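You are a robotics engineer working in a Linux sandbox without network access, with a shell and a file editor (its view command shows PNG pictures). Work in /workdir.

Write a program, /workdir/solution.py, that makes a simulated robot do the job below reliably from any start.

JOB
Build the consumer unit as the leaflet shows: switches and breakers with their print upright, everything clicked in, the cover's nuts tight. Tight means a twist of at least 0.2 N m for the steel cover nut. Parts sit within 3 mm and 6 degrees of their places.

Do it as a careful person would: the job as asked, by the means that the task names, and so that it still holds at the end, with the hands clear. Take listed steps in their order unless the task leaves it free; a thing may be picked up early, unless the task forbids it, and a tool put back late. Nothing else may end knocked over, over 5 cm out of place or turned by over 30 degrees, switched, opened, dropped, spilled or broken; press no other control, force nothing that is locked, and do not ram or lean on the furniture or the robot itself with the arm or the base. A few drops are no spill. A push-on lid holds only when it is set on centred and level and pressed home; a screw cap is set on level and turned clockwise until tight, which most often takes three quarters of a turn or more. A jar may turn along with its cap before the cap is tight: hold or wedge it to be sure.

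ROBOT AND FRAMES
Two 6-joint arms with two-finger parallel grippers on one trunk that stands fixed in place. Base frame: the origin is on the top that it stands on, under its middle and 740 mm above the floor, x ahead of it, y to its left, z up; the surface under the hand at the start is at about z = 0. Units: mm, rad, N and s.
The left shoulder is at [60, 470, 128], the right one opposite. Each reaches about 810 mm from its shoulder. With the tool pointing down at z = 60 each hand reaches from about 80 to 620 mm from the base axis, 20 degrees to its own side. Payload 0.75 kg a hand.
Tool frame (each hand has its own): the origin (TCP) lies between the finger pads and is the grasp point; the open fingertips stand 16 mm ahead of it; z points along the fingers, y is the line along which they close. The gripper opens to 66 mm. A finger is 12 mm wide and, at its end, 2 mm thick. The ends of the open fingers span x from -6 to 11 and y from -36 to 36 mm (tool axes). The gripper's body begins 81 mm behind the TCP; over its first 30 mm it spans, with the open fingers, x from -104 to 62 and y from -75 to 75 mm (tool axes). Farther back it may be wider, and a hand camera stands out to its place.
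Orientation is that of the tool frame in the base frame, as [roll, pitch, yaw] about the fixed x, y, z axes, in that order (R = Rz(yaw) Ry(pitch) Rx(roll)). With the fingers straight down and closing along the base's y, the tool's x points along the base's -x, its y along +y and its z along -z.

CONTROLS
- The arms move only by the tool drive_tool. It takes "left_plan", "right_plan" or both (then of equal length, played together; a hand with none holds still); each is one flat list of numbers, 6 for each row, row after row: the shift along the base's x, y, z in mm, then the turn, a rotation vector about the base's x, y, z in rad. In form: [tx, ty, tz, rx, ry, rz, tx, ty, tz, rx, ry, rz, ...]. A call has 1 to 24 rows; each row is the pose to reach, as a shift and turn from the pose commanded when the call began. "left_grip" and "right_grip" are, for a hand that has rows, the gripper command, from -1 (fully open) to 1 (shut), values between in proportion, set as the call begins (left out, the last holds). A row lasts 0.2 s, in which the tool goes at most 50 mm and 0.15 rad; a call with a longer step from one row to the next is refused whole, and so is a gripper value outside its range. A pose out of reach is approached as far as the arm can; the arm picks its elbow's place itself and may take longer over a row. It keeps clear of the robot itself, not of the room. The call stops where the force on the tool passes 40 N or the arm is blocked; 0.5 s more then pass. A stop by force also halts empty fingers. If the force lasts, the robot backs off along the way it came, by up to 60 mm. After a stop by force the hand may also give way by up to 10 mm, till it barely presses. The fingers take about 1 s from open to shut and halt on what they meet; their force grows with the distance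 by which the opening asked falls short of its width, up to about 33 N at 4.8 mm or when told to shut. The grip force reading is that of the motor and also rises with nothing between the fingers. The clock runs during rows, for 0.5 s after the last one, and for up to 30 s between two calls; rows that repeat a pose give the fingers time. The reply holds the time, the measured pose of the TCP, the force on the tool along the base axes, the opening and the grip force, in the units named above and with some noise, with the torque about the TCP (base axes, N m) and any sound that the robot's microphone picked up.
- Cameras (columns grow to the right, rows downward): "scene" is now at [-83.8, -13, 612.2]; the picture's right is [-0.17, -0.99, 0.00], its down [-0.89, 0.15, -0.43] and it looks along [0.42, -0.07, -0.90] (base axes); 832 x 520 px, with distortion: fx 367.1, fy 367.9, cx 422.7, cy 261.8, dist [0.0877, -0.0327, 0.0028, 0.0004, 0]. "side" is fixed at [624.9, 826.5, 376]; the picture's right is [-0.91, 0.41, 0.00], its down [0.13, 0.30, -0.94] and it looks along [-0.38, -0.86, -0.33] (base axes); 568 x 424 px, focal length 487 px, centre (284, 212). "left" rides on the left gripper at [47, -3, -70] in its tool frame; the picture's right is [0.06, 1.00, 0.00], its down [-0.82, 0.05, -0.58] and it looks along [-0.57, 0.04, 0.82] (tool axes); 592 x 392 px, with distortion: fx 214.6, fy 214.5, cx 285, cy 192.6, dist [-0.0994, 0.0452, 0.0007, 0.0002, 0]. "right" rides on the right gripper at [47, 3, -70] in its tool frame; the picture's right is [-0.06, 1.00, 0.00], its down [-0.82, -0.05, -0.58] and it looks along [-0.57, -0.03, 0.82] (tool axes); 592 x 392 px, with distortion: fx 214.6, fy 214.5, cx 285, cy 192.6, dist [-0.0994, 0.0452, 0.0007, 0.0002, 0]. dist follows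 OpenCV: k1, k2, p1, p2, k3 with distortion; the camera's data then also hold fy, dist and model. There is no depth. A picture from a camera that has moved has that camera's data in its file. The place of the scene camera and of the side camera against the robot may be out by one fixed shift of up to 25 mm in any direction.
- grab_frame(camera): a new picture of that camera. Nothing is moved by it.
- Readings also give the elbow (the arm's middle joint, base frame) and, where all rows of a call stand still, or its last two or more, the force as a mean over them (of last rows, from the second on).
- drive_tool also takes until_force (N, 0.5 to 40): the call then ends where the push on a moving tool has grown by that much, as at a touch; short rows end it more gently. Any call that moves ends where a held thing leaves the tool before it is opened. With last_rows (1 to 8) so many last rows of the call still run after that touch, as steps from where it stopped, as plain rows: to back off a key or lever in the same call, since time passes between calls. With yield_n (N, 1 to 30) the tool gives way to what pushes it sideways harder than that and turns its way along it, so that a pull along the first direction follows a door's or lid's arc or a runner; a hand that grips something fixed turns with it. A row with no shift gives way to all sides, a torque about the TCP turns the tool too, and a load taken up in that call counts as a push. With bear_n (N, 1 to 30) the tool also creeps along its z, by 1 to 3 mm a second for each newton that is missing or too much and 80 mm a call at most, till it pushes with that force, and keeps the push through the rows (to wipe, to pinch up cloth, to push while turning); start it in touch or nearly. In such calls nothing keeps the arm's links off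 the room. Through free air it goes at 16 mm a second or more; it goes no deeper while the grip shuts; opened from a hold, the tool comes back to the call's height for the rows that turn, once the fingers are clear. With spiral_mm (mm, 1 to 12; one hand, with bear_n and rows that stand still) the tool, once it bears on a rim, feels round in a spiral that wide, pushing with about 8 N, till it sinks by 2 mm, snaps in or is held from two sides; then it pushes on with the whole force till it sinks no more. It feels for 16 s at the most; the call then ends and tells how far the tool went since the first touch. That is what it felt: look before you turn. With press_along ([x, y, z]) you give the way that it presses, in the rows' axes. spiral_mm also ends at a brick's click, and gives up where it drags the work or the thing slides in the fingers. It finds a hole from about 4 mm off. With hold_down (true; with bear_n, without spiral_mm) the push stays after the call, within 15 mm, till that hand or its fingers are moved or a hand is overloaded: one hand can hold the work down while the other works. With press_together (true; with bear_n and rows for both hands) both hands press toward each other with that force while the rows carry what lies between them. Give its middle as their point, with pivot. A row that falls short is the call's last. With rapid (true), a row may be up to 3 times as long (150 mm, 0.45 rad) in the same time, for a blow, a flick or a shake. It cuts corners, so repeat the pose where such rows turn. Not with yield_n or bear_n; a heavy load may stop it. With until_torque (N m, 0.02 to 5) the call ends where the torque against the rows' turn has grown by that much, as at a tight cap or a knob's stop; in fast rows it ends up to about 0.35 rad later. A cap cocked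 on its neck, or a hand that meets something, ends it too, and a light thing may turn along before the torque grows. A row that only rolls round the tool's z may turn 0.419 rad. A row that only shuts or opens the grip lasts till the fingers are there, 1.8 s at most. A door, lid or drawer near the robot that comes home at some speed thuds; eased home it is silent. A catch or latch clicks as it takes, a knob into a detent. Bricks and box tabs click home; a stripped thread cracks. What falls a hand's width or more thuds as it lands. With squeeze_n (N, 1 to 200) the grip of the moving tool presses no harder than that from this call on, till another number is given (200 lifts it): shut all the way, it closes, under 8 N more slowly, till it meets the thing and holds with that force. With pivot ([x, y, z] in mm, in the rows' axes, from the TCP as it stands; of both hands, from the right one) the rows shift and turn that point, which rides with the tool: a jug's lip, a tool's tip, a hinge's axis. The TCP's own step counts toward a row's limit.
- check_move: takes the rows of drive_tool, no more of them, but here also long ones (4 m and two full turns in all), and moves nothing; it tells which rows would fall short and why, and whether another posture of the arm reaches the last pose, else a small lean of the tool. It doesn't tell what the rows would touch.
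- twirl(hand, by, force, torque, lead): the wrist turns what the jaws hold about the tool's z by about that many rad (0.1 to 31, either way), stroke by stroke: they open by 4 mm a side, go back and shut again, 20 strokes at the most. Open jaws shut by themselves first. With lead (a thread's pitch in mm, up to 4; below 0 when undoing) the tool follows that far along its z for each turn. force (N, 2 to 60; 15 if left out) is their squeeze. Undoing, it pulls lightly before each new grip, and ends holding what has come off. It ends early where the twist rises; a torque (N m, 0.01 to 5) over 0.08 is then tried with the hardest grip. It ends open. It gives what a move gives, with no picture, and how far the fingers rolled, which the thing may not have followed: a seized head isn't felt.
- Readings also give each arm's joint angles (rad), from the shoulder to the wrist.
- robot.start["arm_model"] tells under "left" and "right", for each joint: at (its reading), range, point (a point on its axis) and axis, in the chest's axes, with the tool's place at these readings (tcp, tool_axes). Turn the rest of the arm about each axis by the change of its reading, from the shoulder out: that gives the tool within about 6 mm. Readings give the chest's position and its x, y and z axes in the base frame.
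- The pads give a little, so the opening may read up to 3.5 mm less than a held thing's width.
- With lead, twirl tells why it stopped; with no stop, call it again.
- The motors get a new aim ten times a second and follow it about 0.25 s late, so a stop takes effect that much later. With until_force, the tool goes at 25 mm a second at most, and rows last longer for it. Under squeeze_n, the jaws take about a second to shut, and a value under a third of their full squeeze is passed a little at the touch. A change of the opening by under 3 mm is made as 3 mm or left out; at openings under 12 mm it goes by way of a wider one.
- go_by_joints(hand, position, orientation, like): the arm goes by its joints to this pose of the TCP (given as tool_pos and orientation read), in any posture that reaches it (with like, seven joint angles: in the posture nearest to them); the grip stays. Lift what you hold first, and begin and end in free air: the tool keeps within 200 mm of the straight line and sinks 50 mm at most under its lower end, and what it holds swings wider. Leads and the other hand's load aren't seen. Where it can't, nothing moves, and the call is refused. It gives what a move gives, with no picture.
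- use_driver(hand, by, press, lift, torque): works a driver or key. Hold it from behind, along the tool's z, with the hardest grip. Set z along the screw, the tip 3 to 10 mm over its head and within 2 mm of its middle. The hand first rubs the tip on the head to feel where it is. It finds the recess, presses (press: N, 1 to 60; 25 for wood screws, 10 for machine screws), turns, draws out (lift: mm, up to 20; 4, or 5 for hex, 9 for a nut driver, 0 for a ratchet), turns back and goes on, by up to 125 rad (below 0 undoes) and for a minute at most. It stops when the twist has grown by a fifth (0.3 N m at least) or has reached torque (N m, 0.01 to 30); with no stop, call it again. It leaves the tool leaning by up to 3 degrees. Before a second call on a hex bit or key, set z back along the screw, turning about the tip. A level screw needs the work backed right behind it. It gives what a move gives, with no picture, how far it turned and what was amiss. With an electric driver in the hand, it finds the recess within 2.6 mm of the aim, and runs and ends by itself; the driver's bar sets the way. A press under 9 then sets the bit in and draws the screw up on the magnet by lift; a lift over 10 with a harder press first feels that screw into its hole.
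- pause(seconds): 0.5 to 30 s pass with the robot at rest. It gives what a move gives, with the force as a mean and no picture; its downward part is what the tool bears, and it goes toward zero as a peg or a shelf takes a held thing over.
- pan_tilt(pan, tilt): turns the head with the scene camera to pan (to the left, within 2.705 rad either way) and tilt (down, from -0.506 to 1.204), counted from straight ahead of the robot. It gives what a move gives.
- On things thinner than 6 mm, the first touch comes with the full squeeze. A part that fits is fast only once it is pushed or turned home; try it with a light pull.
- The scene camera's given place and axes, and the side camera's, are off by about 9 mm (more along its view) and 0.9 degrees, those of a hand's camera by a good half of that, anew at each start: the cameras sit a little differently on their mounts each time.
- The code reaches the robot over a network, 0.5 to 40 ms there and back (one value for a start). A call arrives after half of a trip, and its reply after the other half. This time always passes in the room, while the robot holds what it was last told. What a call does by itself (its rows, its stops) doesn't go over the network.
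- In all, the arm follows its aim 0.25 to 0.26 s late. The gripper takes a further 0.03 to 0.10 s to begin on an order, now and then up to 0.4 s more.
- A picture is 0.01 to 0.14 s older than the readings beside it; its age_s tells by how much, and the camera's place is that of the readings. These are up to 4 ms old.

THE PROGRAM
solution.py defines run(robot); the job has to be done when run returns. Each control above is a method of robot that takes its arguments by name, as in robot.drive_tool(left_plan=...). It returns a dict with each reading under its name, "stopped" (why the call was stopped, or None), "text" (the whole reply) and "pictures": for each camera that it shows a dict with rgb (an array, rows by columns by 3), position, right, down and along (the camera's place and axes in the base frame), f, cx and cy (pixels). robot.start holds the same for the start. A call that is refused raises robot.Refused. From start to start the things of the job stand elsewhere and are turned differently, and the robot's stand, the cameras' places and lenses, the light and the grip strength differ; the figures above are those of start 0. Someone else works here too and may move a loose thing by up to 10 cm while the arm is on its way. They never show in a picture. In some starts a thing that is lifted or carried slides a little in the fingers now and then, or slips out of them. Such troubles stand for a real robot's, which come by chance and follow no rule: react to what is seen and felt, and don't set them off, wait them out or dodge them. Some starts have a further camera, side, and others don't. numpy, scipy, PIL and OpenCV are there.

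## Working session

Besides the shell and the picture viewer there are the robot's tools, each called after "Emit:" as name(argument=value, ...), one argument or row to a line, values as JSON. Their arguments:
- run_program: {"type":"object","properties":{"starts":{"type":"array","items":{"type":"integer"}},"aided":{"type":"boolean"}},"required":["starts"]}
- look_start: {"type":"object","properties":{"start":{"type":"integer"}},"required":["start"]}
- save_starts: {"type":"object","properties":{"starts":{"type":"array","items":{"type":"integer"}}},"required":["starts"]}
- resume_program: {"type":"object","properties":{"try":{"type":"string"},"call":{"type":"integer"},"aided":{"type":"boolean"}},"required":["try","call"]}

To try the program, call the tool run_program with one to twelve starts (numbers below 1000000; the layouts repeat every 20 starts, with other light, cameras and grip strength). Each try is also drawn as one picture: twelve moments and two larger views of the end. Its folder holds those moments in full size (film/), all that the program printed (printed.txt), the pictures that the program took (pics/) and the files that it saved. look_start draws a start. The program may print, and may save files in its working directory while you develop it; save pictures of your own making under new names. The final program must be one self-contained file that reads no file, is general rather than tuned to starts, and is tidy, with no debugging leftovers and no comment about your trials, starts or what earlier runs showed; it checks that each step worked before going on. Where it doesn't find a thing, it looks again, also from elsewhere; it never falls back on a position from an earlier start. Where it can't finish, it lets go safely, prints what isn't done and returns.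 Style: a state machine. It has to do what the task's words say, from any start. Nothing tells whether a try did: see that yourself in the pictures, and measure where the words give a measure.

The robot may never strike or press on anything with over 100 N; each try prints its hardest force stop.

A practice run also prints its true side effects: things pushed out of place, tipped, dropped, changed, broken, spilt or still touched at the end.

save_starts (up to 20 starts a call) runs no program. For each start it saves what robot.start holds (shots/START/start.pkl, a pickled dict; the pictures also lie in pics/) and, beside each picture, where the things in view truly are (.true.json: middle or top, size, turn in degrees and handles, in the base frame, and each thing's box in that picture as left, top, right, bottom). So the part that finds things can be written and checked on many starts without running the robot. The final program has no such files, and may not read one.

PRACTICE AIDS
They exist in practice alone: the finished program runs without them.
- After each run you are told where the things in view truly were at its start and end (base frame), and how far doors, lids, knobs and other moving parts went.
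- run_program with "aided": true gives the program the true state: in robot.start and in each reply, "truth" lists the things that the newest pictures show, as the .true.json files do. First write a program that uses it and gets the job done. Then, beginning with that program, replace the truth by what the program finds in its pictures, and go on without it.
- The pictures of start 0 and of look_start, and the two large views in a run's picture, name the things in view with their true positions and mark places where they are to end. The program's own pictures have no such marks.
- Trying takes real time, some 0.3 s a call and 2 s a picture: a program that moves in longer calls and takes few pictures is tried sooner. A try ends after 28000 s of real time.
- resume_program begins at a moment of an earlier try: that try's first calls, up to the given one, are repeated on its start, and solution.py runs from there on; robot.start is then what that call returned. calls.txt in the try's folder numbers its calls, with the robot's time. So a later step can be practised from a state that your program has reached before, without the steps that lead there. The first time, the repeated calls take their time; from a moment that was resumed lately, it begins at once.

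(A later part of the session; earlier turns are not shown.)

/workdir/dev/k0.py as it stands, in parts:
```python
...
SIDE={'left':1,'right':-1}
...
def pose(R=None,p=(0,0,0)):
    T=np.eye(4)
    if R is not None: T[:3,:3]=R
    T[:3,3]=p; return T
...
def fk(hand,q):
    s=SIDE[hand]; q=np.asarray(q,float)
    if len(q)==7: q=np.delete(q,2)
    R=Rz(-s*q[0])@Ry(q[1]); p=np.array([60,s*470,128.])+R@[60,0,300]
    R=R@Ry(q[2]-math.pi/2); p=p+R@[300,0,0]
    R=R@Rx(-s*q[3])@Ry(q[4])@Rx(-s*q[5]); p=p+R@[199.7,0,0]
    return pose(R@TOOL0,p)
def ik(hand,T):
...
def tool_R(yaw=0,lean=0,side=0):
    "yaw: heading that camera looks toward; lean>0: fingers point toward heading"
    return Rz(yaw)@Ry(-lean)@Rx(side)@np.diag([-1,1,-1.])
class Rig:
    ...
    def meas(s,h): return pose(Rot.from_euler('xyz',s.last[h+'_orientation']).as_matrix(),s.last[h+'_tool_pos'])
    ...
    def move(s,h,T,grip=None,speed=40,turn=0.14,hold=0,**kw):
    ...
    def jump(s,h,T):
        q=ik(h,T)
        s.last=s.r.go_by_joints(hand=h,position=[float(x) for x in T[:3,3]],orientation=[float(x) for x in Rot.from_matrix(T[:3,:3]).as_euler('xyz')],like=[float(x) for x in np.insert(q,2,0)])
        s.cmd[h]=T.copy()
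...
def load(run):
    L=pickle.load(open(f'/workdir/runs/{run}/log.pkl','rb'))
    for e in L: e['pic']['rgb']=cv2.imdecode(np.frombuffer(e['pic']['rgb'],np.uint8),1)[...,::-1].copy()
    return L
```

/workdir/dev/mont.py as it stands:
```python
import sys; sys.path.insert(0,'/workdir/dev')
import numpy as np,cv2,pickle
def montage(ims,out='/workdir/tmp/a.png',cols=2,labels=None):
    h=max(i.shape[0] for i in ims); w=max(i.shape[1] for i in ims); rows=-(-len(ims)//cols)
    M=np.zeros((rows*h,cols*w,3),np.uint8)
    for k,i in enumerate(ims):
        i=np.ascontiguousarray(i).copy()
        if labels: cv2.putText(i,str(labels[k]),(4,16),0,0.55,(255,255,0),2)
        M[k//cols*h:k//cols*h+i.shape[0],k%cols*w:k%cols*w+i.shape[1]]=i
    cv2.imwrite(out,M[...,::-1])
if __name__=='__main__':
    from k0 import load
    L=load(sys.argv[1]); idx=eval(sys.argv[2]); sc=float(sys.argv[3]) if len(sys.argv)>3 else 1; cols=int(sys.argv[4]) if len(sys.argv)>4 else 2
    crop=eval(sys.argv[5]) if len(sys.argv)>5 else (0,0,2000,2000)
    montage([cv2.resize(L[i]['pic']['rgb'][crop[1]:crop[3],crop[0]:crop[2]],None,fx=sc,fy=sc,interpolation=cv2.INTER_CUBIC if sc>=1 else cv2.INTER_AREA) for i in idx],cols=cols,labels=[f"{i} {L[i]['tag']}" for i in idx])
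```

Emit:
run_program(
  starts=[0,2,11,13],
  aided=true,
)

```text
start 0: the program ran to its end; ended at 36 s after 38 calls; force stops 0; side effects: none; picture: runs/005_start0/film.png
truly, at the start (base frame, mm): consumer unit base middle [367.0, -35.0, 52.0], turned -89.0 degrees; orange busbar middle [154.0, -149.0, 13.0], turned -99.0 degrees; white front cover middle [353.0, -360.0, 43.0], turned 1.0 degrees; cable grommet middle [493.0, 415.0, 14.0], turned -176.0 degrees; cable grommet middle [436.0, 289.0, 20.0], turned 113.0 degrees; blue neutral bar middle [175.0, 149.0, 15.0], turned -49.0 degrees; green earth bar middle [174.0, 14.0, 15.0], turned 79.0 degrees; red main switch middle [435.0, 341.0, 46.0], turned -89.0 degrees; black trip switch middle [531.0, 280.0, 27.0], turned 68.0 degrees; yellow breaker middle [312.0, 254.0, 46.0], turned -89.0 degrees; yellow breaker middle [314.0, 154.0, 46.0], turned -89.0 degrees; blue breaker middle [310.0, 354.0, 46.0], turned -89.0 degrees; blue breaker middle [313.0, 204.0, 46.0], turned -89.0 degrees; green breaker middle [311.0, 304.0, 46.0], turned -89.0 degrees; green breaker middle [438.0, 211.0, 46.0], turned -89.0 degrees; grey blanking module middle [420.0, -227.0, 18.0], turned -128.0 degrees
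truly, at the end (base frame, mm): consumer unit base middle [367.0, -35.0, 52.0], turned -89.0 degrees; orange busbar middle [154.0, -149.0, 13.0], turned -99.0 degrees; white front cover middle [353.0, -360.0, 43.0], turned 1.0 degrees; cable grommet middle [493.0, 415.0, 14.0], turned -176.0 degrees; cable grommet middle [436.0, 289.0, 20.0], turned 113.0 degrees; blue neutral bar middle [175.0, 149.0, 15.0], turned -49.0 degrees; green earth bar middle [174.0, 14.0, 15.0], turned 79.0 degrees; red main switch middle [435.0, 341.0, 46.0], turned -89.0 degrees; black trip switch middle [531.0, 280.0, 27.0], turned 68.0 degrees; yellow breaker middle [312.0, 254.0, 46.0], turned -89.0 degrees; yellow breaker middle [314.0, 154.0, 46.0], turned -89.0 degrees; blue breaker middle [310.0, 354.0, 46.0], turned -89.0 degrees; blue breaker middle [313.0, 204.0, 46.0], turned -89.0 degrees; green breaker middle [311.0, 304.0, 46.0], turned -89.0 degrees; green breaker middle [438.0, 211.0, 46.0], turned -89.0 degrees; grey blanking module middle [420.0, -227.0, 18.0], turned -128.0 degrees

start 2: the program ran to its end; ended at 35 s after 38 calls; force stops 0; side effects: none; picture: runs/005_start2/film.png
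truly, at the start (base frame, mm): consumer unit base middle [409.0, -53.0, 52.0], turned -91.0 degrees; orange busbar middle [223.0, -138.0, 16.0], turned 169.0 degrees; white front cover middle [400.0, -464.0, 43.0], turned 108.0 degrees; cable grommet middle [290.0, 338.0, 20.0], turned 75.0 degrees; cable grommet middle [615.0, 391.0, 14.0], turned 179.0 degrees; blue neutral bar middle [197.0, 285.0, 12.0], turned -67.0 degrees; green earth bar middle [189.0, 100.0, 12.0], turned -34.0 degrees; red main switch middle [465.0, 380.0, 26.0], turned 89.0 degrees; black trip switch middle [566.0, 231.0, 27.0], turned 8.0 degrees; yellow breaker middle [364.0, 237.0, 46.0], turned -91.0 degrees; yellow breaker middle [363.0, 137.0, 46.0], turned -91.0 degrees; blue breaker middle [366.0, 337.0, 46.0], turned -91.0 degrees; blue breaker middle [363.0, 187.0, 46.0], turned -91.0 degrees; green breaker middle [365.0, 287.0, 46.0], turned -91.0 degrees; green breaker middle [489.0, 190.0, 46.0], turned -91.0 degrees; grey blanking module middle [406.0, -238.0, 42.0], turned -91.0 degrees
truly, at the end (base frame, mm): consumer unit base middle [409.0, -53.0, 52.0], turned -91.0 degrees; orange busbar middle [223.0, -138.0, 16.0], turned 169.0 degrees; white front cover middle [400.0, -464.0, 43.0], turned 108.0 degrees; cable grommet middle [290.0, 338.0, 20.0], turned 75.0 degrees; cable grommet middle [615.0, 391.0, 14.0], turned 179.0 degrees; blue neutral bar middle [197.0, 285.0, 12.0], turned -67.0 degrees; green earth bar middle [189.0, 100.0, 12.0], turned -34.0 degrees; red main switch middle [465.0, 380.0, 26.0], turned 89.0 degrees; black trip switch middle [566.0, 231.0, 27.0], turned 8.0 degrees; yellow breaker middle [364.0, 237.0, 46.0], turned -91.0 degrees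; yellow breaker middle [363.0, 137.0, 46.0], turned -91.0 degrees; blue breaker middle [366.0, 337.0, 46.0], turned -91.0 degrees; blue breaker middle [363.0, 187.0, 46.0], turned -91.0 degrees; green breaker middle [365.0, 287.0, 46.0], turned -91.0 degrees; green breaker middle [489.0, 190.0, 46.0], turned -91.0 degrees; grey blanking module middle [406.0, -238.0, 42.0], turned -91.0 degrees

start 11: the program ran to its end; ended at 35 s after 38 calls; force stops 0; side effects: none; picture: runs/005_start11/film.png
truly, at the start (base frame, mm): consumer unit base middle [404.0, -52.0, 52.0], turned 78.0 degrees; orange busbar middle [271.0, -156.0, 16.0], turned -90.0 degrees; white front cover middle [441.0, -403.0, 43.0], turned 0.0 degrees; cable grommet middle [250.0, 348.0, 20.0], turned 156.0 degrees; cable grommet middle [193.0, 278.0, 13.0], turned 54.0 degrees; blue neutral bar middle [192.0, 99.0, 6.0], turned -91.0 degrees; green earth bar middle [211.0, -26.0, 15.0], turned 120.0 degrees; red main switch middle [581.0, 216.0, 27.0], turned 175.0 degrees; black trip switch middle [506.0, 333.0, 27.0], turned 12.0 degrees; yellow breaker middle [360.0, 224.0, 46.0], turned -90.0 degrees; yellow breaker middle [361.0, 124.0, 46.0], turned -90.0 degrees; blue breaker middle [360.0, 324.0, 46.0], turned -90.0 degrees; blue breaker middle [360.0, 174.0, 46.0], turned -90.0 degrees; green breaker middle [360.0, 274.0, 46.0], turned -90.0 degrees; green breaker middle [485.0, 179.0, 46.0], turned -90.0 degrees; grey blanking module middle [357.0, -231.0, 18.0], turned 98.0 degrees
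truly, at the end (base frame, mm): consumer unit base middle [404.0, -52.0, 52.0], turned 78.0 degrees; orange busbar middle [271.0, -156.0, 16.0], turned -90.0 degrees; white front cover middle [441.0, -403.0, 43.0], turned 0.0 degrees; cable grommet middle [250.0, 348.0, 20.0], turned 156.0 degrees; cable grommet middle [193.0, 278.0, 13.0], turned 54.0 degrees; blue neutral bar middle [192.0, 99.0, 6.0], turned -91.0 degrees; green earth bar middle [211.0, -26.0, 15.0], turned 120.0 degrees; red main switch middle [581.0, 216.0, 27.0], turned 175.0 degrees; black trip switch middle [506.0, 333.0, 27.0], turned 12.0 degrees; yellow breaker middle [360.0, 224.0, 46.0], turned -90.0 degrees; yellow breaker middle [361.0, 124.0, 46.0], turned -90.0 degrees; blue breaker middle [360.0, 324.0, 46.0], turned -90.0 degrees; blue breaker middle [360.0, 174.0, 46.0], turned -90.0 degrees; green breaker middle [360.0, 274.0, 46.0], turned -90.0 degrees; green breaker middle [485.0, 179.0, 46.0], turned -90.0 degrees; grey blanking module middle [357.0, -231.0, 18.0], turned 98.0 degrees

start 13: the program ran to its end; ended at 35 s after 38 calls; force stops 0; side effects: none; picture: runs/005_start13/film.png
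truly, at the start (base frame, mm): consumer unit base middle [412.0, -82.0, 52.0], turned -89.0 degrees; orange busbar middle [316.0, -316.0, 16.0], turned -11.0 degrees; white front cover middle [351.0, -463.0, 43.0], turned -10.0 degrees; cable grommet middle [195.0, 11.0, 14.0], turned 112.0 degrees; cable grommet middle [498.0, 104.0, 20.0], turned -150.0 degrees; blue neutral bar middle [204.0, -47.0, 15.0], turned -28.0 degrees; green earth bar middle [289.0, 86.0, 15.0], turned -89.0 degrees; red main switch middle [524.0, 367.0, 24.0], turned 91.0 degrees; black trip switch middle [543.0, 253.0, 27.0], turned 107.0 degrees; yellow breaker middle [356.0, 207.0, 46.0], turned -89.0 degrees; yellow breaker middle [358.0, 107.0, 46.0], turned -89.0 degrees; blue breaker middle [353.0, 307.0, 46.0], turned -89.0 degrees; blue breaker middle [357.0, 157.0, 46.0], turned -89.0 degrees; green breaker middle [355.0, 257.0, 46.0], turned -89.0 degrees; green breaker middle [482.0, 165.0, 46.0], turned -89.0 degrees; grey blanking module middle [430.0, -262.0, 18.0], turned 130.0 degrees
truly, at the end (base frame, mm): consumer unit base middle [412.0, -82.0, 52.0], turned -89.0 degrees; orange busbar middle [316.0, -316.0, 16.0], turned -11.0 degrees; white front cover middle [351.0, -463.0, 43.0], turned -10.0 degrees; cable grommet middle [195.0, 11.0, 14.0], turned 112.0 degrees; cable grommet middle [498.0, 104.0, 20.0], turned -150.0 degrees; blue neutral bar middle [204.0, -47.0, 15.0], turned -28.0 degrees; green earth bar middle [289.0, 86.0, 15.0], turned -89.0 degrees; red main switch middle [524.0, 367.0, 24.0], turned 91.0 degrees; black trip switch middle [543.0, 253.0, 27.0], turned 107.0 degrees; yellow breaker middle [356.0, 207.0, 46.0], turned -89.0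 degrees; yellow breaker middle [358.0, 107.0, 46.0], turned -89.0 degrees; blue breaker middle [353.0, 307.0, 46.0], turned -89.0 degrees; blue breaker middle [357.0, 157.0, 46.0], turned -89.0 degrees; green breaker middle [355.0, 257.0, 46.0], turned -89.0 degrees; green breaker middle [482.0, 165.0, 46.0], turned -89.0 degrees; grey blanking module middle [430.0, -262.0, 18.0], turned 130.0 degrees
```

```bash
cd /workdir; ls -la --time-style=full-iso runs/*/solution.py runs/*/log.pkl | awk '{print $7,$9}'
```

```text
08:54:20.936610752 runs/002_start1/solution.py
08:59:39.091485907 runs/003_start4/log.pkl
08:58:01.400523335 runs/003_start4/solution.py
09:06:10.894699353 runs/004_start4/log.pkl
09:00:54.561250301 runs/004_start4/solution.py
09:11:01.596780299 runs/005_start0/log.pkl
09:09:38.514673144 runs/005_start0/solution.py
09:10:58.029841640 runs/005_start11/log.pkl
09:09:38.274176865 runs/005_start11/solution.py
09:10:59.598686388 runs/005_start13/log.pkl
09:09:37.671987280 runs/005_start13/solution.py
09:10:58.922754254 runs/005_start2/log.pkl
09:09:36.547457503 runs/005_start2/solution.py
```

```bash
cd /workdir && python3 dev/mont.py 005_start13 "[3,4,5,6,7,8,9,10,11]" 0.9 3 "(0,0,592,392)"; cp tmp/a.png tmp/b.png;  python3 dev/mont.py 005_start13 "[0]" 1.8 1 "(0,0,832,400)"
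```

```text
(no output)
```

View /workdir/tmp/b.png

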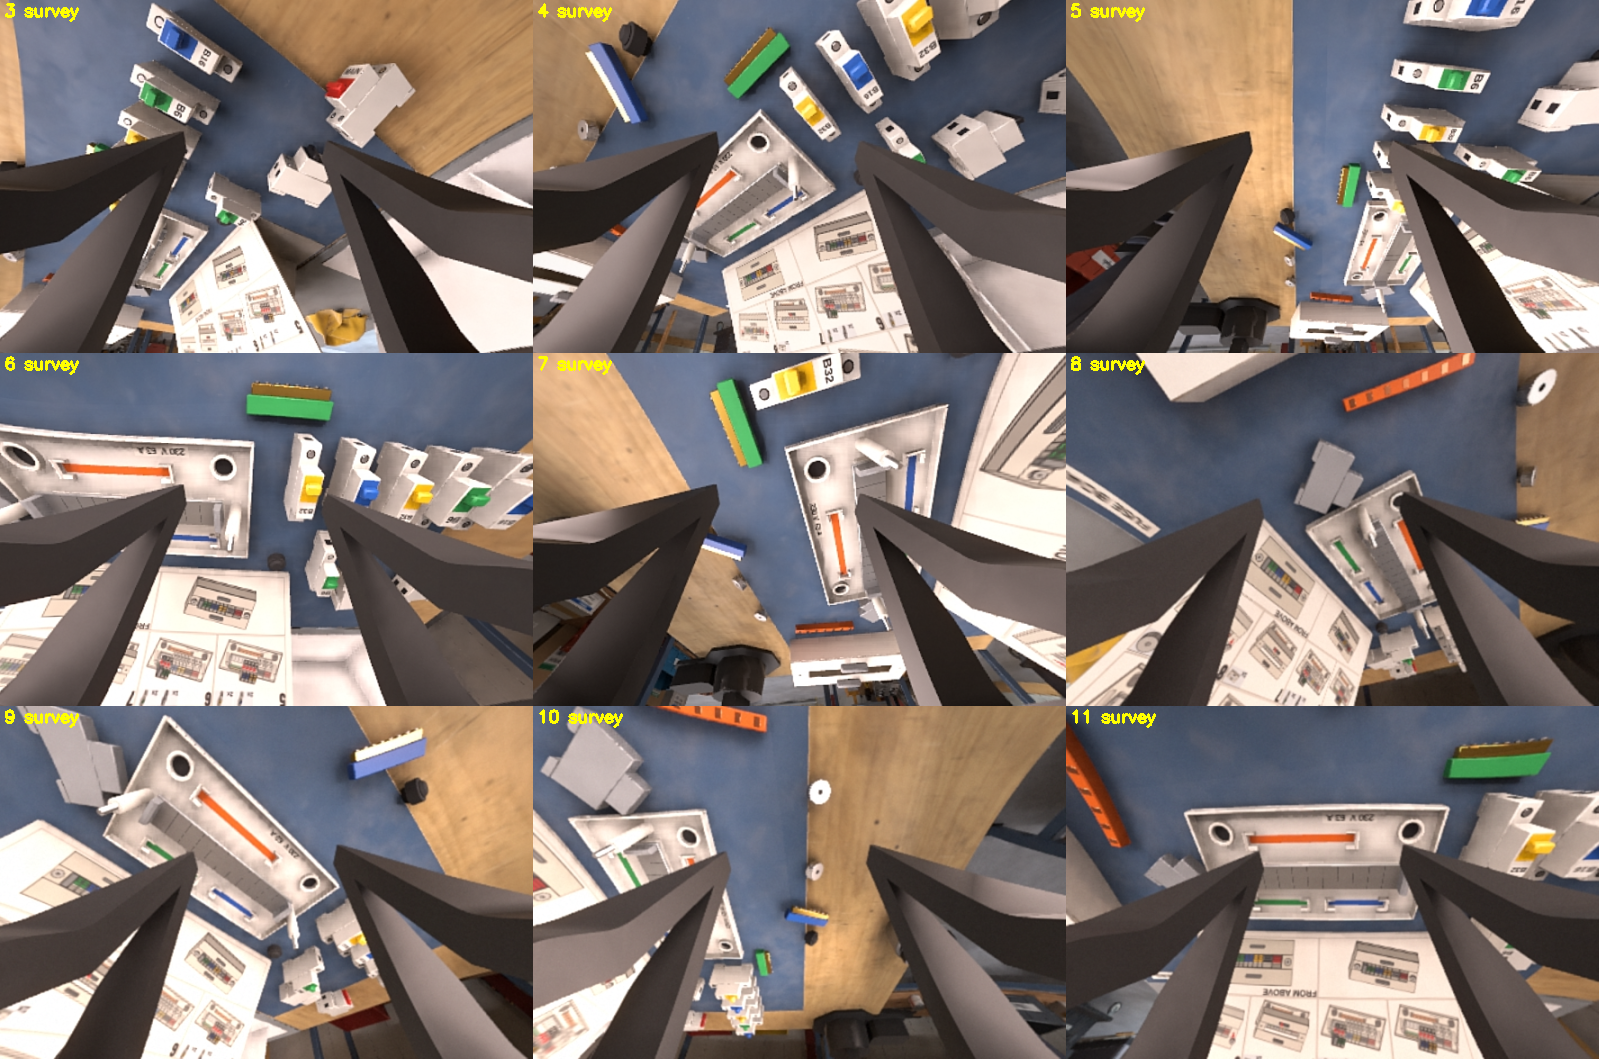

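View /workdir/tmp/a.png

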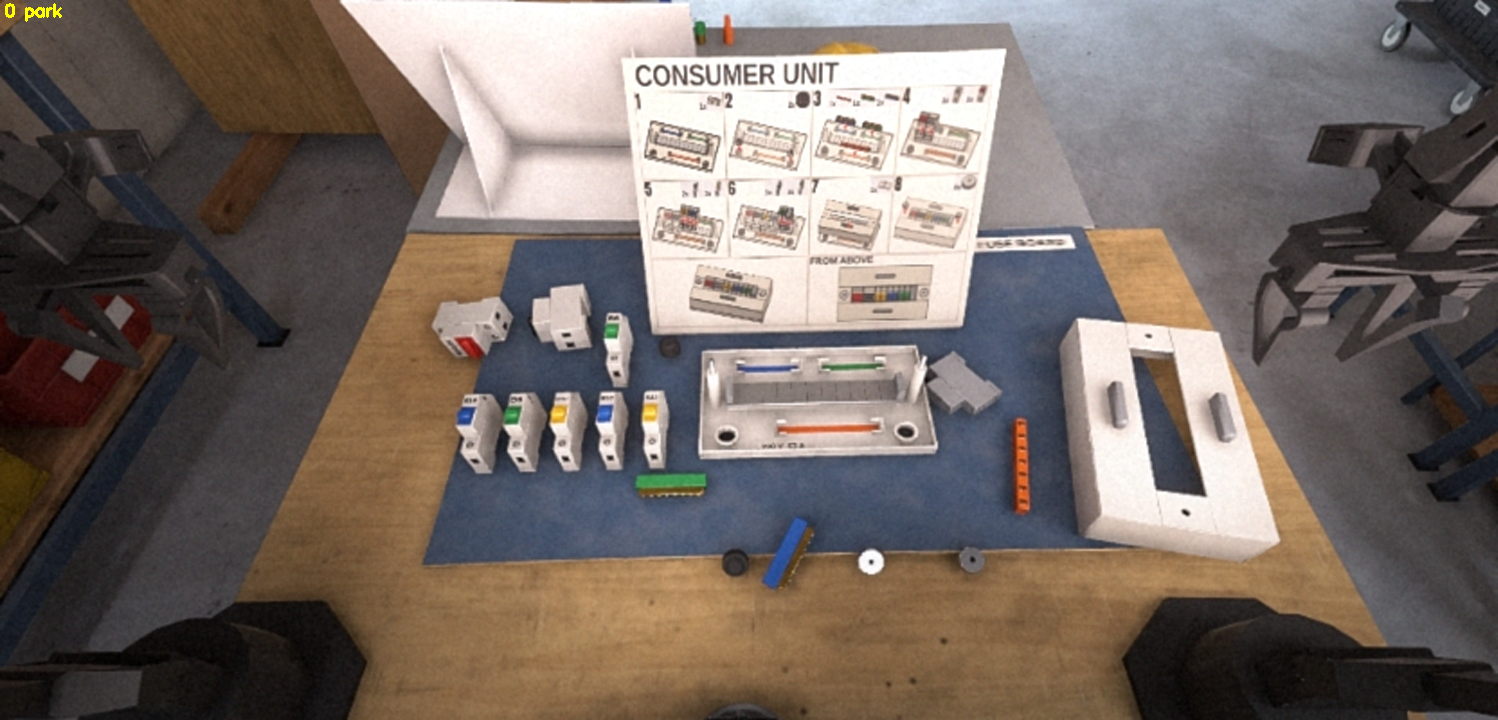

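```bash
cd /workdir && cat > tmp/ex4.py <<'EOF'

def run(robot):
    import os
    n=int(os.getcwd().split('start')[-1])
    np.set_printoptions(precision=2,suppress=True,linewidth=200)
    g=Rig(robot); r=math.radians; rec=[]
    def note(h,tag):
        rec.append((tag,h,g.cmd[h].copy(),g.meas(h),{k:v for k,v in g.last.items() if k not in('pictures','arm_model','truth')}))
    h='right' if n%2 else 'left'; s=SIDE[h]
    o='left' if n%2 else 'right'
    g.jump(o,pose(tool_R(0),[300,-470*s,230]))
    if n in (1,2):
        T=pose(tool_R(r(-90*s),r(20)),[400,-20*s if n==2 else 0,170]); g.jump(h,T); note(h,'jump')
        g.last=robot.pause(seconds=1); note(h,'pause')
        q=ik(h,T)
        for d,k in ((1,10),(-1,20),(1,16)):
            for i in range(k):
                q=q+d*0.004*np.array([1,-1,1,1,1,1]); g.move(h,fk(h,q)); note(h,'step')
            for i in range(2): g.last=robot.pause(seconds=1.5); note(h,'pause')
    elif n==3:
        T=pose(tool_R(r(-90*s),r(20)),[400,0,170]); g.jump(h,T); note(h,'jump')
        for ax in (2,0,1):
            for d,k in ((1,4),(-1,8),(1,6)):
                for i in range(k):
                    T=T.copy(); T[ax,3]+=d*(4 if ax==2 else 2.5); g.move(h,T); note(h,'step%d'%ax)
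    else:
        T=pose(tool_R(r(-90*s),r(15)),[110 if n==4 else 140,30*s,120]); g.jump(h,T); note(h,'jump')
        g.move(h,T,grip=1,hold=4); note(h,'shut')
        T=T.copy(); T[2,3]=35; g.move(h,T); note(h,'down')
        for i in range(22):
            T=T.copy(); T[2,3]-=5; g.move(h,T); note(h,'press')
            if g.last['stopped']: print(g.last['text']); break
        g.last=robot.pause(seconds=1); note(h,'pause')
        T=g.meas(h); T[2,3]=60; g.move(h,T); note(h,'up')
        g.last=robot.drive_tool(**{h+'_plan':[0,0,0,0,0,0]*12},bear_n=20); note(h,'bear'); print(g.last['text'])
        g.last=robot.drive_tool(**{h+'_plan':[0,0,0,0,0,0]*12},bear_n=30); note(h,'bear'); print(g.last['text'])
        g.last=robot.pause(seconds=1); note(h,'pause')
        g.last=robot.drive_tool(**{h+'_plan':[0,0,30,0,0,0]}); note(h,'up')
    pickle.dump(rec,open('rec.pkl','wb'))
EOF
cat dev/k0.py tmp/ex4.py > solution.py
```

```text
(no output)
```

Emit:
run_program(
  starts=[1,2,3,5],
  aided=true,
)

```text
start 1: the program ran to its end; ended at 50 s after 55 calls; force stops 0; side effects: none; picture: runs/006_start1/film.png
truly, at the start (base frame, mm): consumer unit base middle [409.0, -60.0, 52.0], turned -91.0 degrees; orange busbar middle [255.0, -33.0, 16.0], turned -35.0 degrees; white front cover middle [328.0, -436.0, 43.0], turned -135.0 degrees; cable grommet middle [578.0, 180.0, 20.0], turned -42.0 degrees; cable grommet middle [242.0, 238.0, 20.0], turned -144.0 degrees; blue neutral bar middle [196.0, 66.0, 13.0], turned 156.0 degrees; green earth bar middle [202.0, -194.0, 15.0], turned -107.0 degrees; red main switch middle [565.0, 261.0, 27.0], turned 90.0 degrees; black trip switch middle [288.0, 385.0, 25.0], turned 89.0 degrees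; yellow breaker middle [363.0, 231.0, 46.0], turned -91.0 degrees; yellow breaker middle [362.0, 131.0, 46.0], turned -91.0 degrees; blue breaker middle [365.0, 331.0, 46.0], turned -91.0 degrees; blue breaker middle [362.0, 181.0, 46.0], turned -91.0 degrees; green breaker middle [364.0, 281.0, 46.0], turned -91.0 degrees; green breaker middle [487.0, 184.0, 46.0], turned -91.0 degrees; grey blanking module middle [406.0, -245.0, 42.0], turned -91.0 degrees
truly, at the end (base frame, mm): consumer unit base middle [409.0, -60.0, 52.0], turned -91.0 degrees; orange busbar middle [255.0, -33.0, 16.0], turned -35.0 degrees; white front cover middle [328.0, -436.0, 43.0], turned -135.0 degrees; cable grommet middle [578.0, 180.0, 20.0], turned -42.0 degrees; cable grommet middle [242.0, 238.0, 20.0], turned -144.0 degrees; blue neutral bar middle [196.0, 66.0, 13.0], turned 156.0 degrees; green earth bar middle [202.0, -194.0, 15.0], turned -107.0 degrees; red main switch middle [565.0, 261.0, 27.0], turned 90.0 degrees; black trip switch middle [288.0, 385.0, 25.0], turned 89.0 degrees; yellow breaker middle [363.0, 231.0, 46.0], turned -91.0 degrees; yellow breaker middle [362.0, 131.0, 46.0], turned -91.0 degrees; blue breaker middle [365.0, 331.0, 46.0], turned -91.0 degrees; blue breaker middle [362.0, 181.0, 46.0], turned -91.0 degrees; green breaker middle [364.0, 281.0, 46.0], turned -91.0 degrees; green breaker middle [487.0, 184.0, 46.0], turned -91.0 degrees; grey blanking module middle [406.0, -245.0, 42.0], turned -91.0 degrees

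start 2: the program ran to its end; ended at 52 s after 55 calls; force stops 0; side effects: none; picture: runs/006_start2/film.png
truly, at the start (base frame, mm): consumer unit base middle [409.0, -53.0, 52.0], turned -91.0 degrees; orange busbar middle [223.0, -138.0, 16.0], turned 169.0 degrees; white front cover middle [400.0, -464.0, 43.0], turned 108.0 degrees; cable grommet middle [290.0, 338.0, 20.0], turned 75.0 degrees; cable grommet middle [615.0, 391.0, 14.0], turned 179.0 degrees; blue neutral bar middle [197.0, 285.0, 12.0], turned -67.0 degrees; green earth bar middle [189.0, 100.0, 12.0], turned -34.0 degrees; red main switch middle [465.0, 380.0, 26.0], turned 89.0 degrees; black trip switch middle [566.0, 231.0, 27.0], turned 8.0 degrees; yellow breaker middle [364.0, 237.0, 46.0], turned -91.0 degrees; yellow breaker middle [363.0, 137.0, 46.0], turned -91.0 degrees; blue breaker middle [366.0, 337.0, 46.0], turned -91.0 degrees; blue breaker middle [363.0, 187.0, 46.0], turned -91.0 degrees; green breaker middle [365.0, 287.0, 46.0], turned -91.0 degrees; green breaker middle [489.0, 190.0, 46.0], turned -91.0 degrees; grey blanking module middle [406.0, -238.0, 42.0], turned -91.0 degrees
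truly, at the end (base frame, mm): consumer unit base middle [409.0, -53.0, 52.0], turned -91.0 degrees; orange busbar middle [223.0, -138.0, 16.0], turned 169.0 degrees; white front cover middle [400.0, -464.0, 43.0], turned 108.0 degrees; cable grommet middle [290.0, 338.0, 20.0], turned 75.0 degrees; cable grommet middle [615.0, 391.0, 14.0], turned 179.0 degrees; blue neutral bar middle [197.0, 285.0, 12.0], turned -67.0 degrees; green earth bar middle [189.0, 100.0, 12.0], turned -34.0 degrees; red main switch middle [465.0, 380.0, 26.0], turned 89.0 degrees; black trip switch middle [566.0, 231.0, 27.0], turned 8.0 degrees; yellow breaker middle [364.0, 237.0, 46.0], turned -91.0 degrees; yellow breaker middle [363.0, 137.0, 46.0], turned -91.0 degrees; blue breaker middle [366.0, 337.0, 46.0], turned -91.0 degrees; blue breaker middle [363.0, 187.0, 46.0], turned -91.0 degrees; green breaker middle [365.0, 287.0, 46.0], turned -91.0 degrees; green breaker middle [489.0, 190.0, 46.0], turned -91.0 degrees; grey blanking module middle [406.0, -238.0, 42.0], turned -91.0 degrees

start 3: the program ran to its end; ended at 43 s after 56 calls; force stops 0; side effects: none; picture: runs/006_start3/film.png
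truly, at the start (base frame, mm): consumer unit base middle [419.0, -64.0, 52.0], turned -91.0 degrees; orange busbar middle [215.0, -228.0, 16.0], turned 39.0 degrees; white front cover middle [410.0, -366.0, 43.0], turned 95.0 degrees; cable grommet middle [542.0, 242.0, 20.0], turned 4.0 degrees; cable grommet middle [306.0, 355.0, 20.0], turned 89.0 degrees; blue neutral bar middle [207.0, -30.0, 14.0], turned 30.0 degrees; green earth bar middle [230.0, 73.0, 15.0], turned 166.0 degrees; red main switch middle [205.0, 229.0, 25.0], turned 177.0 degrees; black trip switch middle [240.0, 326.0, 27.0], turned -174.0 degrees; yellow breaker middle [372.0, 227.0, 46.0], turned -91.0 degrees; yellow breaker middle [371.0, 127.0, 46.0], turned -91.0 degrees; blue breaker middle [374.0, 327.0, 46.0], turned -91.0 degrees; blue breaker middle [372.0, 177.0, 46.0], turned -91.0 degrees; green breaker middle [373.0, 277.0, 46.0], turned -91.0 degrees; green breaker middle [497.0, 180.0, 46.0], turned -91.0 degrees; grey blanking module middle [220.0, -108.0, 18.0], turned 175.0 degrees
truly, at the end (base frame, mm): consumer unit base middle [419.0, -64.0, 52.0], turned -91.0 degrees; orange busbar middle [215.0, -228.0, 16.0], turned 39.0 degrees; white front cover middle [410.0, -366.0, 43.0], turned 95.0 degrees; cable grommet middle [542.0, 242.0, 20.0], turned 4.0 degrees; cable grommet middle [306.0, 355.0, 20.0], turned 89.0 degrees; blue neutral bar middle [207.0, -30.0, 14.0], turned 30.0 degrees; green earth bar middle [230.0, 73.0, 15.0], turned 166.0 degrees; red main switch middle [205.0, 229.0, 25.0], turned 177.0 degrees; black trip switch middle [240.0, 326.0, 27.0], turned -174.0 degrees; yellow breaker middle [372.0, 227.0, 46.0], turned -91.0 degrees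; yellow breaker middle [371.0, 127.0, 46.0], turned -91.0 degrees; blue breaker middle [374.0, 327.0, 46.0], turned -91.0 degrees; blue breaker middle [372.0, 177.0, 46.0], turned -91.0 degrees; green breaker middle [373.0, 277.0, 46.0], turned -91.0 degrees; green breaker middle [497.0, 180.0, 46.0], turned -91.0 degrees; grey blanking module middle [220.0, -108.0, 18.0], turned 175.0 degrees

start 5: the program ran to its end; ended at 21 s after 17 calls; force stops 2, the hardest at 45 N; side effects: none; picture: runs/006_start5/film.png
truly, at the start (base frame, mm): consumer unit base middle [390.0, -67.0, 52.0], turned -88.0 degrees; orange busbar middle [243.0, 130.0, 16.0], turned 91.0 degrees; white front cover middle [350.0, -480.0, 43.0], turned -170.0 degrees; cable grommet middle [196.0, 347.0, 20.0], turned 131.0 degrees; cable grommet middle [396.0, 338.0, 20.0], turned 165.0 degrees; blue neutral bar middle [195.0, -207.0, 15.0], turned -16.0 degrees; green earth bar middle [199.0, 15.0, 15.0], turned -115.0 degrees; red main switch middle [475.0, 348.0, 27.0], turned 121.0 degrees; black trip switch middle [453.0, 241.0, 46.0], turned -88.0 degrees; yellow breaker middle [329.0, 221.0, 46.0], turned -88.0 degrees; yellow breaker middle [333.0, 121.0, 46.0], turned -88.0 degrees; blue breaker middle [325.0, 321.0, 46.0], turned -88.0 degrees; blue breaker middle [331.0, 171.0, 46.0], turned -88.0 degrees; green breaker middle [327.0, 271.0, 46.0], turned -88.0 degrees; green breaker middle [455.0, 181.0, 46.0], turned -88.0 degrees; grey blanking module middle [480.0, -269.0, 18.0], turned -164.0 degrees
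truly, at the end (base frame, mm): consumer unit base middle [390.0, -67.0, 52.0], turned -88.0 degrees; orange busbar middle [243.0, 130.0, 16.0], turned 91.0 degrees; white front cover middle [350.0, -480.0, 43.0], turned -170.0 degrees; cable grommet middle [196.0, 347.0, 20.0], turned 131.0 degrees; cable grommet middle [396.0, 338.0, 20.0], turned 165.0 degrees; blue neutral bar middle [195.0, -207.0, 15.0], turned -16.0 degrees; green earth bar middle [199.0, 15.0, 15.0], turned -115.0 degrees; red main switch middle [475.0, 348.0, 27.0], turned 121.0 degrees; black trip switch middle [453.0, 241.0, 46.0], turned -88.0 degrees; yellow breaker middle [329.0, 221.0, 46.0], turned -88.0 degrees; yellow breaker middle [333.0, 121.0, 46.0], turned -88.0 degrees; blue breaker middle [325.0, 321.0, 46.0], turned -88.0 degrees; blue breaker middle [331.0, 171.0, 46.0], turned -88.0 degrees; green breaker middle [327.0, 271.0, 46.0], turned -88.0 degrees; green breaker middle [455.0, 181.0, 46.0], turned -88.0 degrees; grey blanking module middle [480.0, -269.0, 18.0], turned -164.0 degrees
_force: 0.1
right_joint angles: [1.367, 0.344, 0.0, 1.885, 0.082, 0.66, -0.267]
right_elbow: [92.1, -316.0, 391.2]
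right joints allow a turn about the tool's z of: [3.316, -2.793]
chest position: [-0.1, -0.1, 128.2]
chest axes: [[1.0, 0.0, 0.0], [0.0, 1.0, 0.0], [0.0, 0.0, 1.0]]
head pan, tilt: [-0.234, 0.915]
stops so far: 1, the hardest at 45 N
stopped in row 1 (right hand): the force on the tool passed its limit at 45 N (the readings are from after the stop); the commanded pose is now the measured one
t: 17.7
left_tool_pos: [299.9, 469.3, 225.3]
left_orientation: [-3.141, -0.018, -3.14]
left_force: [1.8, 0.1, -0.2]
left_mean force: [2.17, 0.08, 1.08]
left_ft_torque: [0.01, 0.07, -0.01]
left_gripper_width: 66.0
left_grasp_force: 0.1
left_joint angles: [0.003, -0.382, 0.0, 1.965, 0.0, 1.578, 0.005]
left_elbow: [4.1, 470.1, 429.0]
right_tool_pos: [144.4, -22.9, 14.0]
right_orientation: [-3.136, 0.256, -1.575]
right_force: [-5.2, -26.4, 25.0]
right_mean force: [-2.46, -13.18, 7.81]
right_ft_torque: [-0.19, -0.1, -0.1]
right_gripper_width: 0.0
right_grasp_force: 0.1
right_joint angles: [1.365, 0.372, 0.0, 1.838, 0.073, 0.681, -0.255]
right_elbow: [94.0, -308.8, 386.0]
right joints allow a turn about the tool's z of: [3.316, -2.793]
chest position: [-0.1, -0.1, 128.2]
chest axes: [[1.0, 0.0, 0.0001], [0.0, 1.0, -0.0001], [-0.0001, 0.0001, 1.0]]
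head pan, tilt: [-0.234, 0.915]
stops so far: 1, the hardest at 45 N
t: 18.7
left_tool_pos: [299.9, 469.3, 225.3]
left_orientation: [-3.141, -0.018, -3.14]
left_force: [1.3, 0.2, 1.1]
left_mean force: [1.75, 0.64, 1.21]
left_ft_torque: [-0.04, 0.09, 0.01]
left_gripper_width: 66.0
left_grasp_force: 0.0
left_joint angles: [0.003, -0.382, 0.0, 1.965, 0.0, 1.578, 0.005]
left_elbow: [4.1, 470.1, 429.0]
right_tool_pos: [144.2, -22.9, 14.1]
right_orientation: [-3.136, 0.256, -1.575]
right_force: [-0.1, 2.2, 2.7]
right_mean force: [-4.56, -27.48, 26.04]
right_ft_torque: [-0.22, 0.08, 0.03]
right_gripper_width: 0.0
right_grasp_force: 0.1
right_joint angles: [1.365, 0.372, 0.0, 1.838, 0.073, 0.682, -0.255]
right_elbow: [94.0, -308.8, 386.0]
right joints allow a turn about the tool's z of: [3.316, -2.793]
chest position: [-0.1, -0.1, 128.2]
chest axes: [[1.0, 0.0, 0.0], [0.0, 1.0, 0.0], [0.0, 0.0, 1.0]]
head pan, tilt: [-0.234, 0.915]
stops so far: 2, the hardest at 45 N
stopped in row 3 (right hand): the force on the tool passed its limit at 40 N (the readings are from after the stop); the commanded pose is now the measured one
```

```bash
cd /workdir; cat > tmp/t.py <<'EOF'
import sys; sys.path.insert(0,'dev')
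from k0 import *
np.set_printoptions(precision=1,suppress=True,linewidth=200)
for n in (1,5):
    R=pickle.load(open(f'runs/006_start{n}/rec.pkl','rb')); q0=None
    for i,(tag,h,C,M,r) in enumerate(R):
        q=ik(h,M); qc=ik(h,C)
        if q0 is None: q0=q; print(q)
        if n==1 and i%2 and tag=='step': continue
        if n==1: print(tag,'dq',(1000*(q-q0)).round().astype(int),'cmd-q',(1000*(qc-q)).round().astype(int),r[h+'_force'],r[h+'_ft_torque'])
        else: print(tag,r['t'],C[2,3].round(),M[:3,3],'cmd-q',(1000*(qc-q)).round().astype(int),r[h+'_force'],r[h+'_ft_torque'],r['stopped'])
EOF
python3 tmp/t.py
```

```text
[ 0.9  0.6  0.9  0.2  1.4 -0.7]
jump dq [0 0 0 0 0 0] cmd-q [ -4  -9 -19   6  -3  -8] [-10.3, -10.7, -2.8] [-0.05, -0.05, -0.11]
pause dq [ 0  1 -3  1  0  0] cmd-q [ -4 -10 -15   6  -3  -8] [-9.5, -9.9, -3.5] [-0.04, -0.02, -0.11]
step dq [ 0  1 -4  4 -1 -1] cmd-q [  0 -15 -11   6   2  -3] [3.7, 3.8, 2.3] [-0.13, 0.03, 0.05]
step dq [ 1  3  4 16  4 -1] cmd-q [  7 -24 -11   2   5   5] [5.4, 5.5, 0.2] [0.0, -0.12, -0.03]
step dq [12  2  9 17 20 10] cmd-q [  3 -32  -8  10  -3   2] [2.1, 2.2, -1.2] [0.06, -0.16, 0.06]
step dq [16 -2 14 32 25 15] cmd-q [  7 -36  -5   3   0   5] [11.8, 12.3, 2.2] [-0.1, 0.01, 0.15]
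step dq [ 26 -13  29  38  29  22] cmd-q [  5 -32 -12   4   4   6] [4.7, 6.4, -1.2] [0.04, -0.1, 0.1]
pause dq [ 29 -18  34  41  30  27] cmd-q [  6 -32 -13   6   7   4] [10.3, 11.4, 2.4] [-0.07, 0.0, 0.13]
pause dq [ 30 -18  34  41  30  28] cmd-q [  6 -31 -13   6   7   4] [9.7, 11.4, 2.0] [-0.1, -0.02, 0.12]
step dq [ 30 -19  35  39  32  29] cmd-q [  1 -26 -18   3   1  -1] [-1.1, -1.5, -3.1] [0.02, -0.12, 0.02]
step dq [ 29 -20  23  37  29  28] cmd-q [ -6 -18 -14  -3  -4  -8] [-8.7, -8.0, -3.9] [0.09, 0.08, -0.11]
step dq [ 21 -19  18  28  16  13] cmd-q [ -5 -10 -17  -1   1  -1] [-6.6, -7.0, -2.8] [0.04, 0.09, -0.07]
step dq [ 14 -12  11  18   5   9] cmd-q [ -7  -9 -17   0   4  -5] [-4.0, -4.0, -0.6] [-0.03, 0.11, 0.01]
step dq [ 6 -3 -1  8  8  1] cmd-q [ -7 -11 -13   3  -7  -5] [-8.6, -9.5, -3.3] [-0.07, 0.12, -0.12]
step dq [ -2   8 -11   1   2  -8] cmd-q [ -6 -13 -11   2  -9  -4] [-10.2, -10.5, -3.5] [-0.05, 0.15, -0.07]
step dq [-12  17 -17  -4  -8 -19] cmd-q [ -4 -14 -14  -1  -7  -2] [-10.2, -11.3, -3.1] [-0.11, 0.06, -0.1]
step dq [-17  23 -26 -16 -19 -25] cmd-q [ -7 -12 -13   3  -4  -3] [-6.1, -7.6, -1.9] [-0.02, 0.13, -0.08]
step dq [-29  30 -31 -21 -30 -34] cmd-q [ -3 -11 -16  -1  -1  -2] [-4.8, -5.0, -0.7] [-0.01, 0.1, -0.08]
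step dq [-36  35 -34 -29 -45 -43] cmd-q [ -5  -8 -21  -1   6  -1] [-4.8, -2.9, 0.7] [-0.04, 0.12, -0.04]
pause dq [-41  42 -42 -35 -47 -45] cmd-q [ -3 -11 -17   1   4  -3] [-4.0, -4.8, -0.7] [0.06, 0.04, -0.09]
pause dq [-41  42 -41 -35 -47 -45] cmd-q [ -3 -11 -17   1   4  -3] [-3.3, -4.1, -0.1] [0.08, 0.03, -0.06]
step dq [-41  42 -43 -35 -39 -45] cmd-q [  0 -16 -12   6  -1   1] [-1.5, -2.1, 1.1] [0.0, -0.09, 0.03]
step dq [-36  41 -31 -29 -38 -39] cmd-q [  4 -22 -15   8   7   3] [4.7, 4.4, 1.6] [-0.08, -0.06, 0.08]
step dq [-30  42 -27 -19 -25 -29] cmd-q [  6 -31 -12   6   2   1] [4.7, 4.5, -1.2] [0.03, -0.11, 0.06]
step dq [-20  36 -22 -11 -14 -25] cmd-q [  3 -34  -8   6  -1   5] [12.1, 13.4, 2.5] [-0.08, 0.03, 0.07]
step dq [-11  26 -11  -6 -11 -14] cmd-q [  3 -32 -11   9   4   2] [11.9, 13.8, 2.8] [-0.11, 0.02, 0.16]
step dq [-4 21 -5  3  2 -5] cmd-q [  4 -34 -10   7  -1   1] [1.5, -0.2, -3.1] [-0.02, -0.11, 0.1]
step dq [ 4 19 -7 10 12 -1] cmd-q [  4 -40   0   8  -3   4] [6.5, 7.7, -0.2] [0.02, -0.11, 0.12]
step dq [ 8  3 13 26  9  4] cmd-q [  8 -33 -11   0   8   8] [11.3, 11.7, 2.5] [0.01, -0.14, 0.08]
pause dq [14  0 10 26 32  9] cmd-q [  5 -34  -5   4 -11   7] [-1.9, -2.7, -3.8] [0.04, -0.14, 0.1]
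pause dq [14  0  9 27 31  9] cmd-q [  5 -33  -4   3 -10   7] [-1.5, -1.5, -4.2] [0.03, -0.11, 0.11]
[ 1.4  0.2  1.7  0.1  1.  -0.2]
jump 3.4 120.0 [141.9 -31.4 107.2] cmd-q [  4 -31   5   2 -11  -3] [2.1, 9.9, 1.0] [-0.13, -0.04, -0.05] None
shut 5.7 120.0 [141.8 -31.6 107.2] cmd-q [  4 -28   0   1  -4   0] [2.3, 9.0, -0.1] [-0.11, 0.09, -0.11] None
down 6.8 35.0 [142.8 -32.5  31.8] cmd-q [ 6 -5 -3  5 -3 -1] [1.5, 2.2, 2.7] [-0.12, -0.02, -0.03] None
press 7.6 30.0 [142.9 -31.7  26.2] cmd-q [ 6 -8  0  5 -2 -1] [0.6, 0.7, 3.4] [-0.16, -0.04, -0.03] None
press 8.3 25.0 [142.7 -32.5  21.9] cmd-q [ 6 -5 -2  5 -3 -1] [1.7, 1.6, 3.6] [-0.15, -0.01, -0.01] None
press 9.0 20.0 [142.7 -32.6  16.9] cmd-q [ 6 -4 -4  4  0  0] [1.5, 1.5, 3.9] [-0.15, -0.03, -0.02] None
press 9.8 15.0 [142.7 -32.4  13.9] cmd-q [ 6 -1  0  6 -9 -2] [0.6, -2.2, 9.8] [-0.27, 0.01, -0.04] None
press 10.5 10.0 [142.8 -32.4  13.9] cmd-q [  6   9   3   6 -20  -3] [-0.8, -6.6, 19.2] [-0.57, 0.02, -0.08] None
press 11.2 5.0 [142.8 -32.5  13.9] cmd-q [  6  22   3   9 -28  -4] [-1.1, -11.3, 27.2] [-0.73, 0.04, -0.12] None
press 12.3 14.0 [140.2 -31.7  14.5] cmd-q [0 0 0 0 0 0] [-0.6, 0.8, 0.6] [-0.11, 0.09, -0.03] stopped in row 1 (right hand): the force on the tool passed its limit at 45 N (the readings are from after the stop); the commanded pose is now the measured one
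pause 13.8 14.0 [140.4 -31.8  14.5] cmd-q [ 0  0 -1  3  1 -3] [-0.1, 1.1, 0.0] [-0.11, 0.12, -0.02] None
up 14.7 60.0 [140.  -35.4  49.9] cmd-q [  1 -16 -11  -2   7   7] [-0.5, -0.9, -5.5] [0.09, 0.05, 0.01] None
bear 17.7 60.0 [144.4 -22.9  14. ] cmd-q [   3 -111   -5   -2  111    2] [-5.2, -26.4, 25.0] [-0.19, -0.1, -0.1] None
bear 18.7 60.0 [144.2 -22.9  14.1] cmd-q [   2 -111   -5   -2  111    1] [-0.1, 2.2, 2.7] [-0.22, 0.08, 0.03] stopped in row 3 (right hand): the force on the tool passed its limit at 40 N (the readings are from after the stop); the commanded pose is now the measured one
pause 20.2 60.0 [144.1 -22.9  14.1] cmd-q [   2 -111   -5   -2  111    1] [0.0, 2.1, 1.6] [-0.17, 0.07, 0.0] None
up 20.9 60.0 [143.4 -25.7  34.4] cmd-q [  2 -73  18   2  32   0] [-0.1, -0.8, -4.7] [0.08, 0.04, 0.06] None
```

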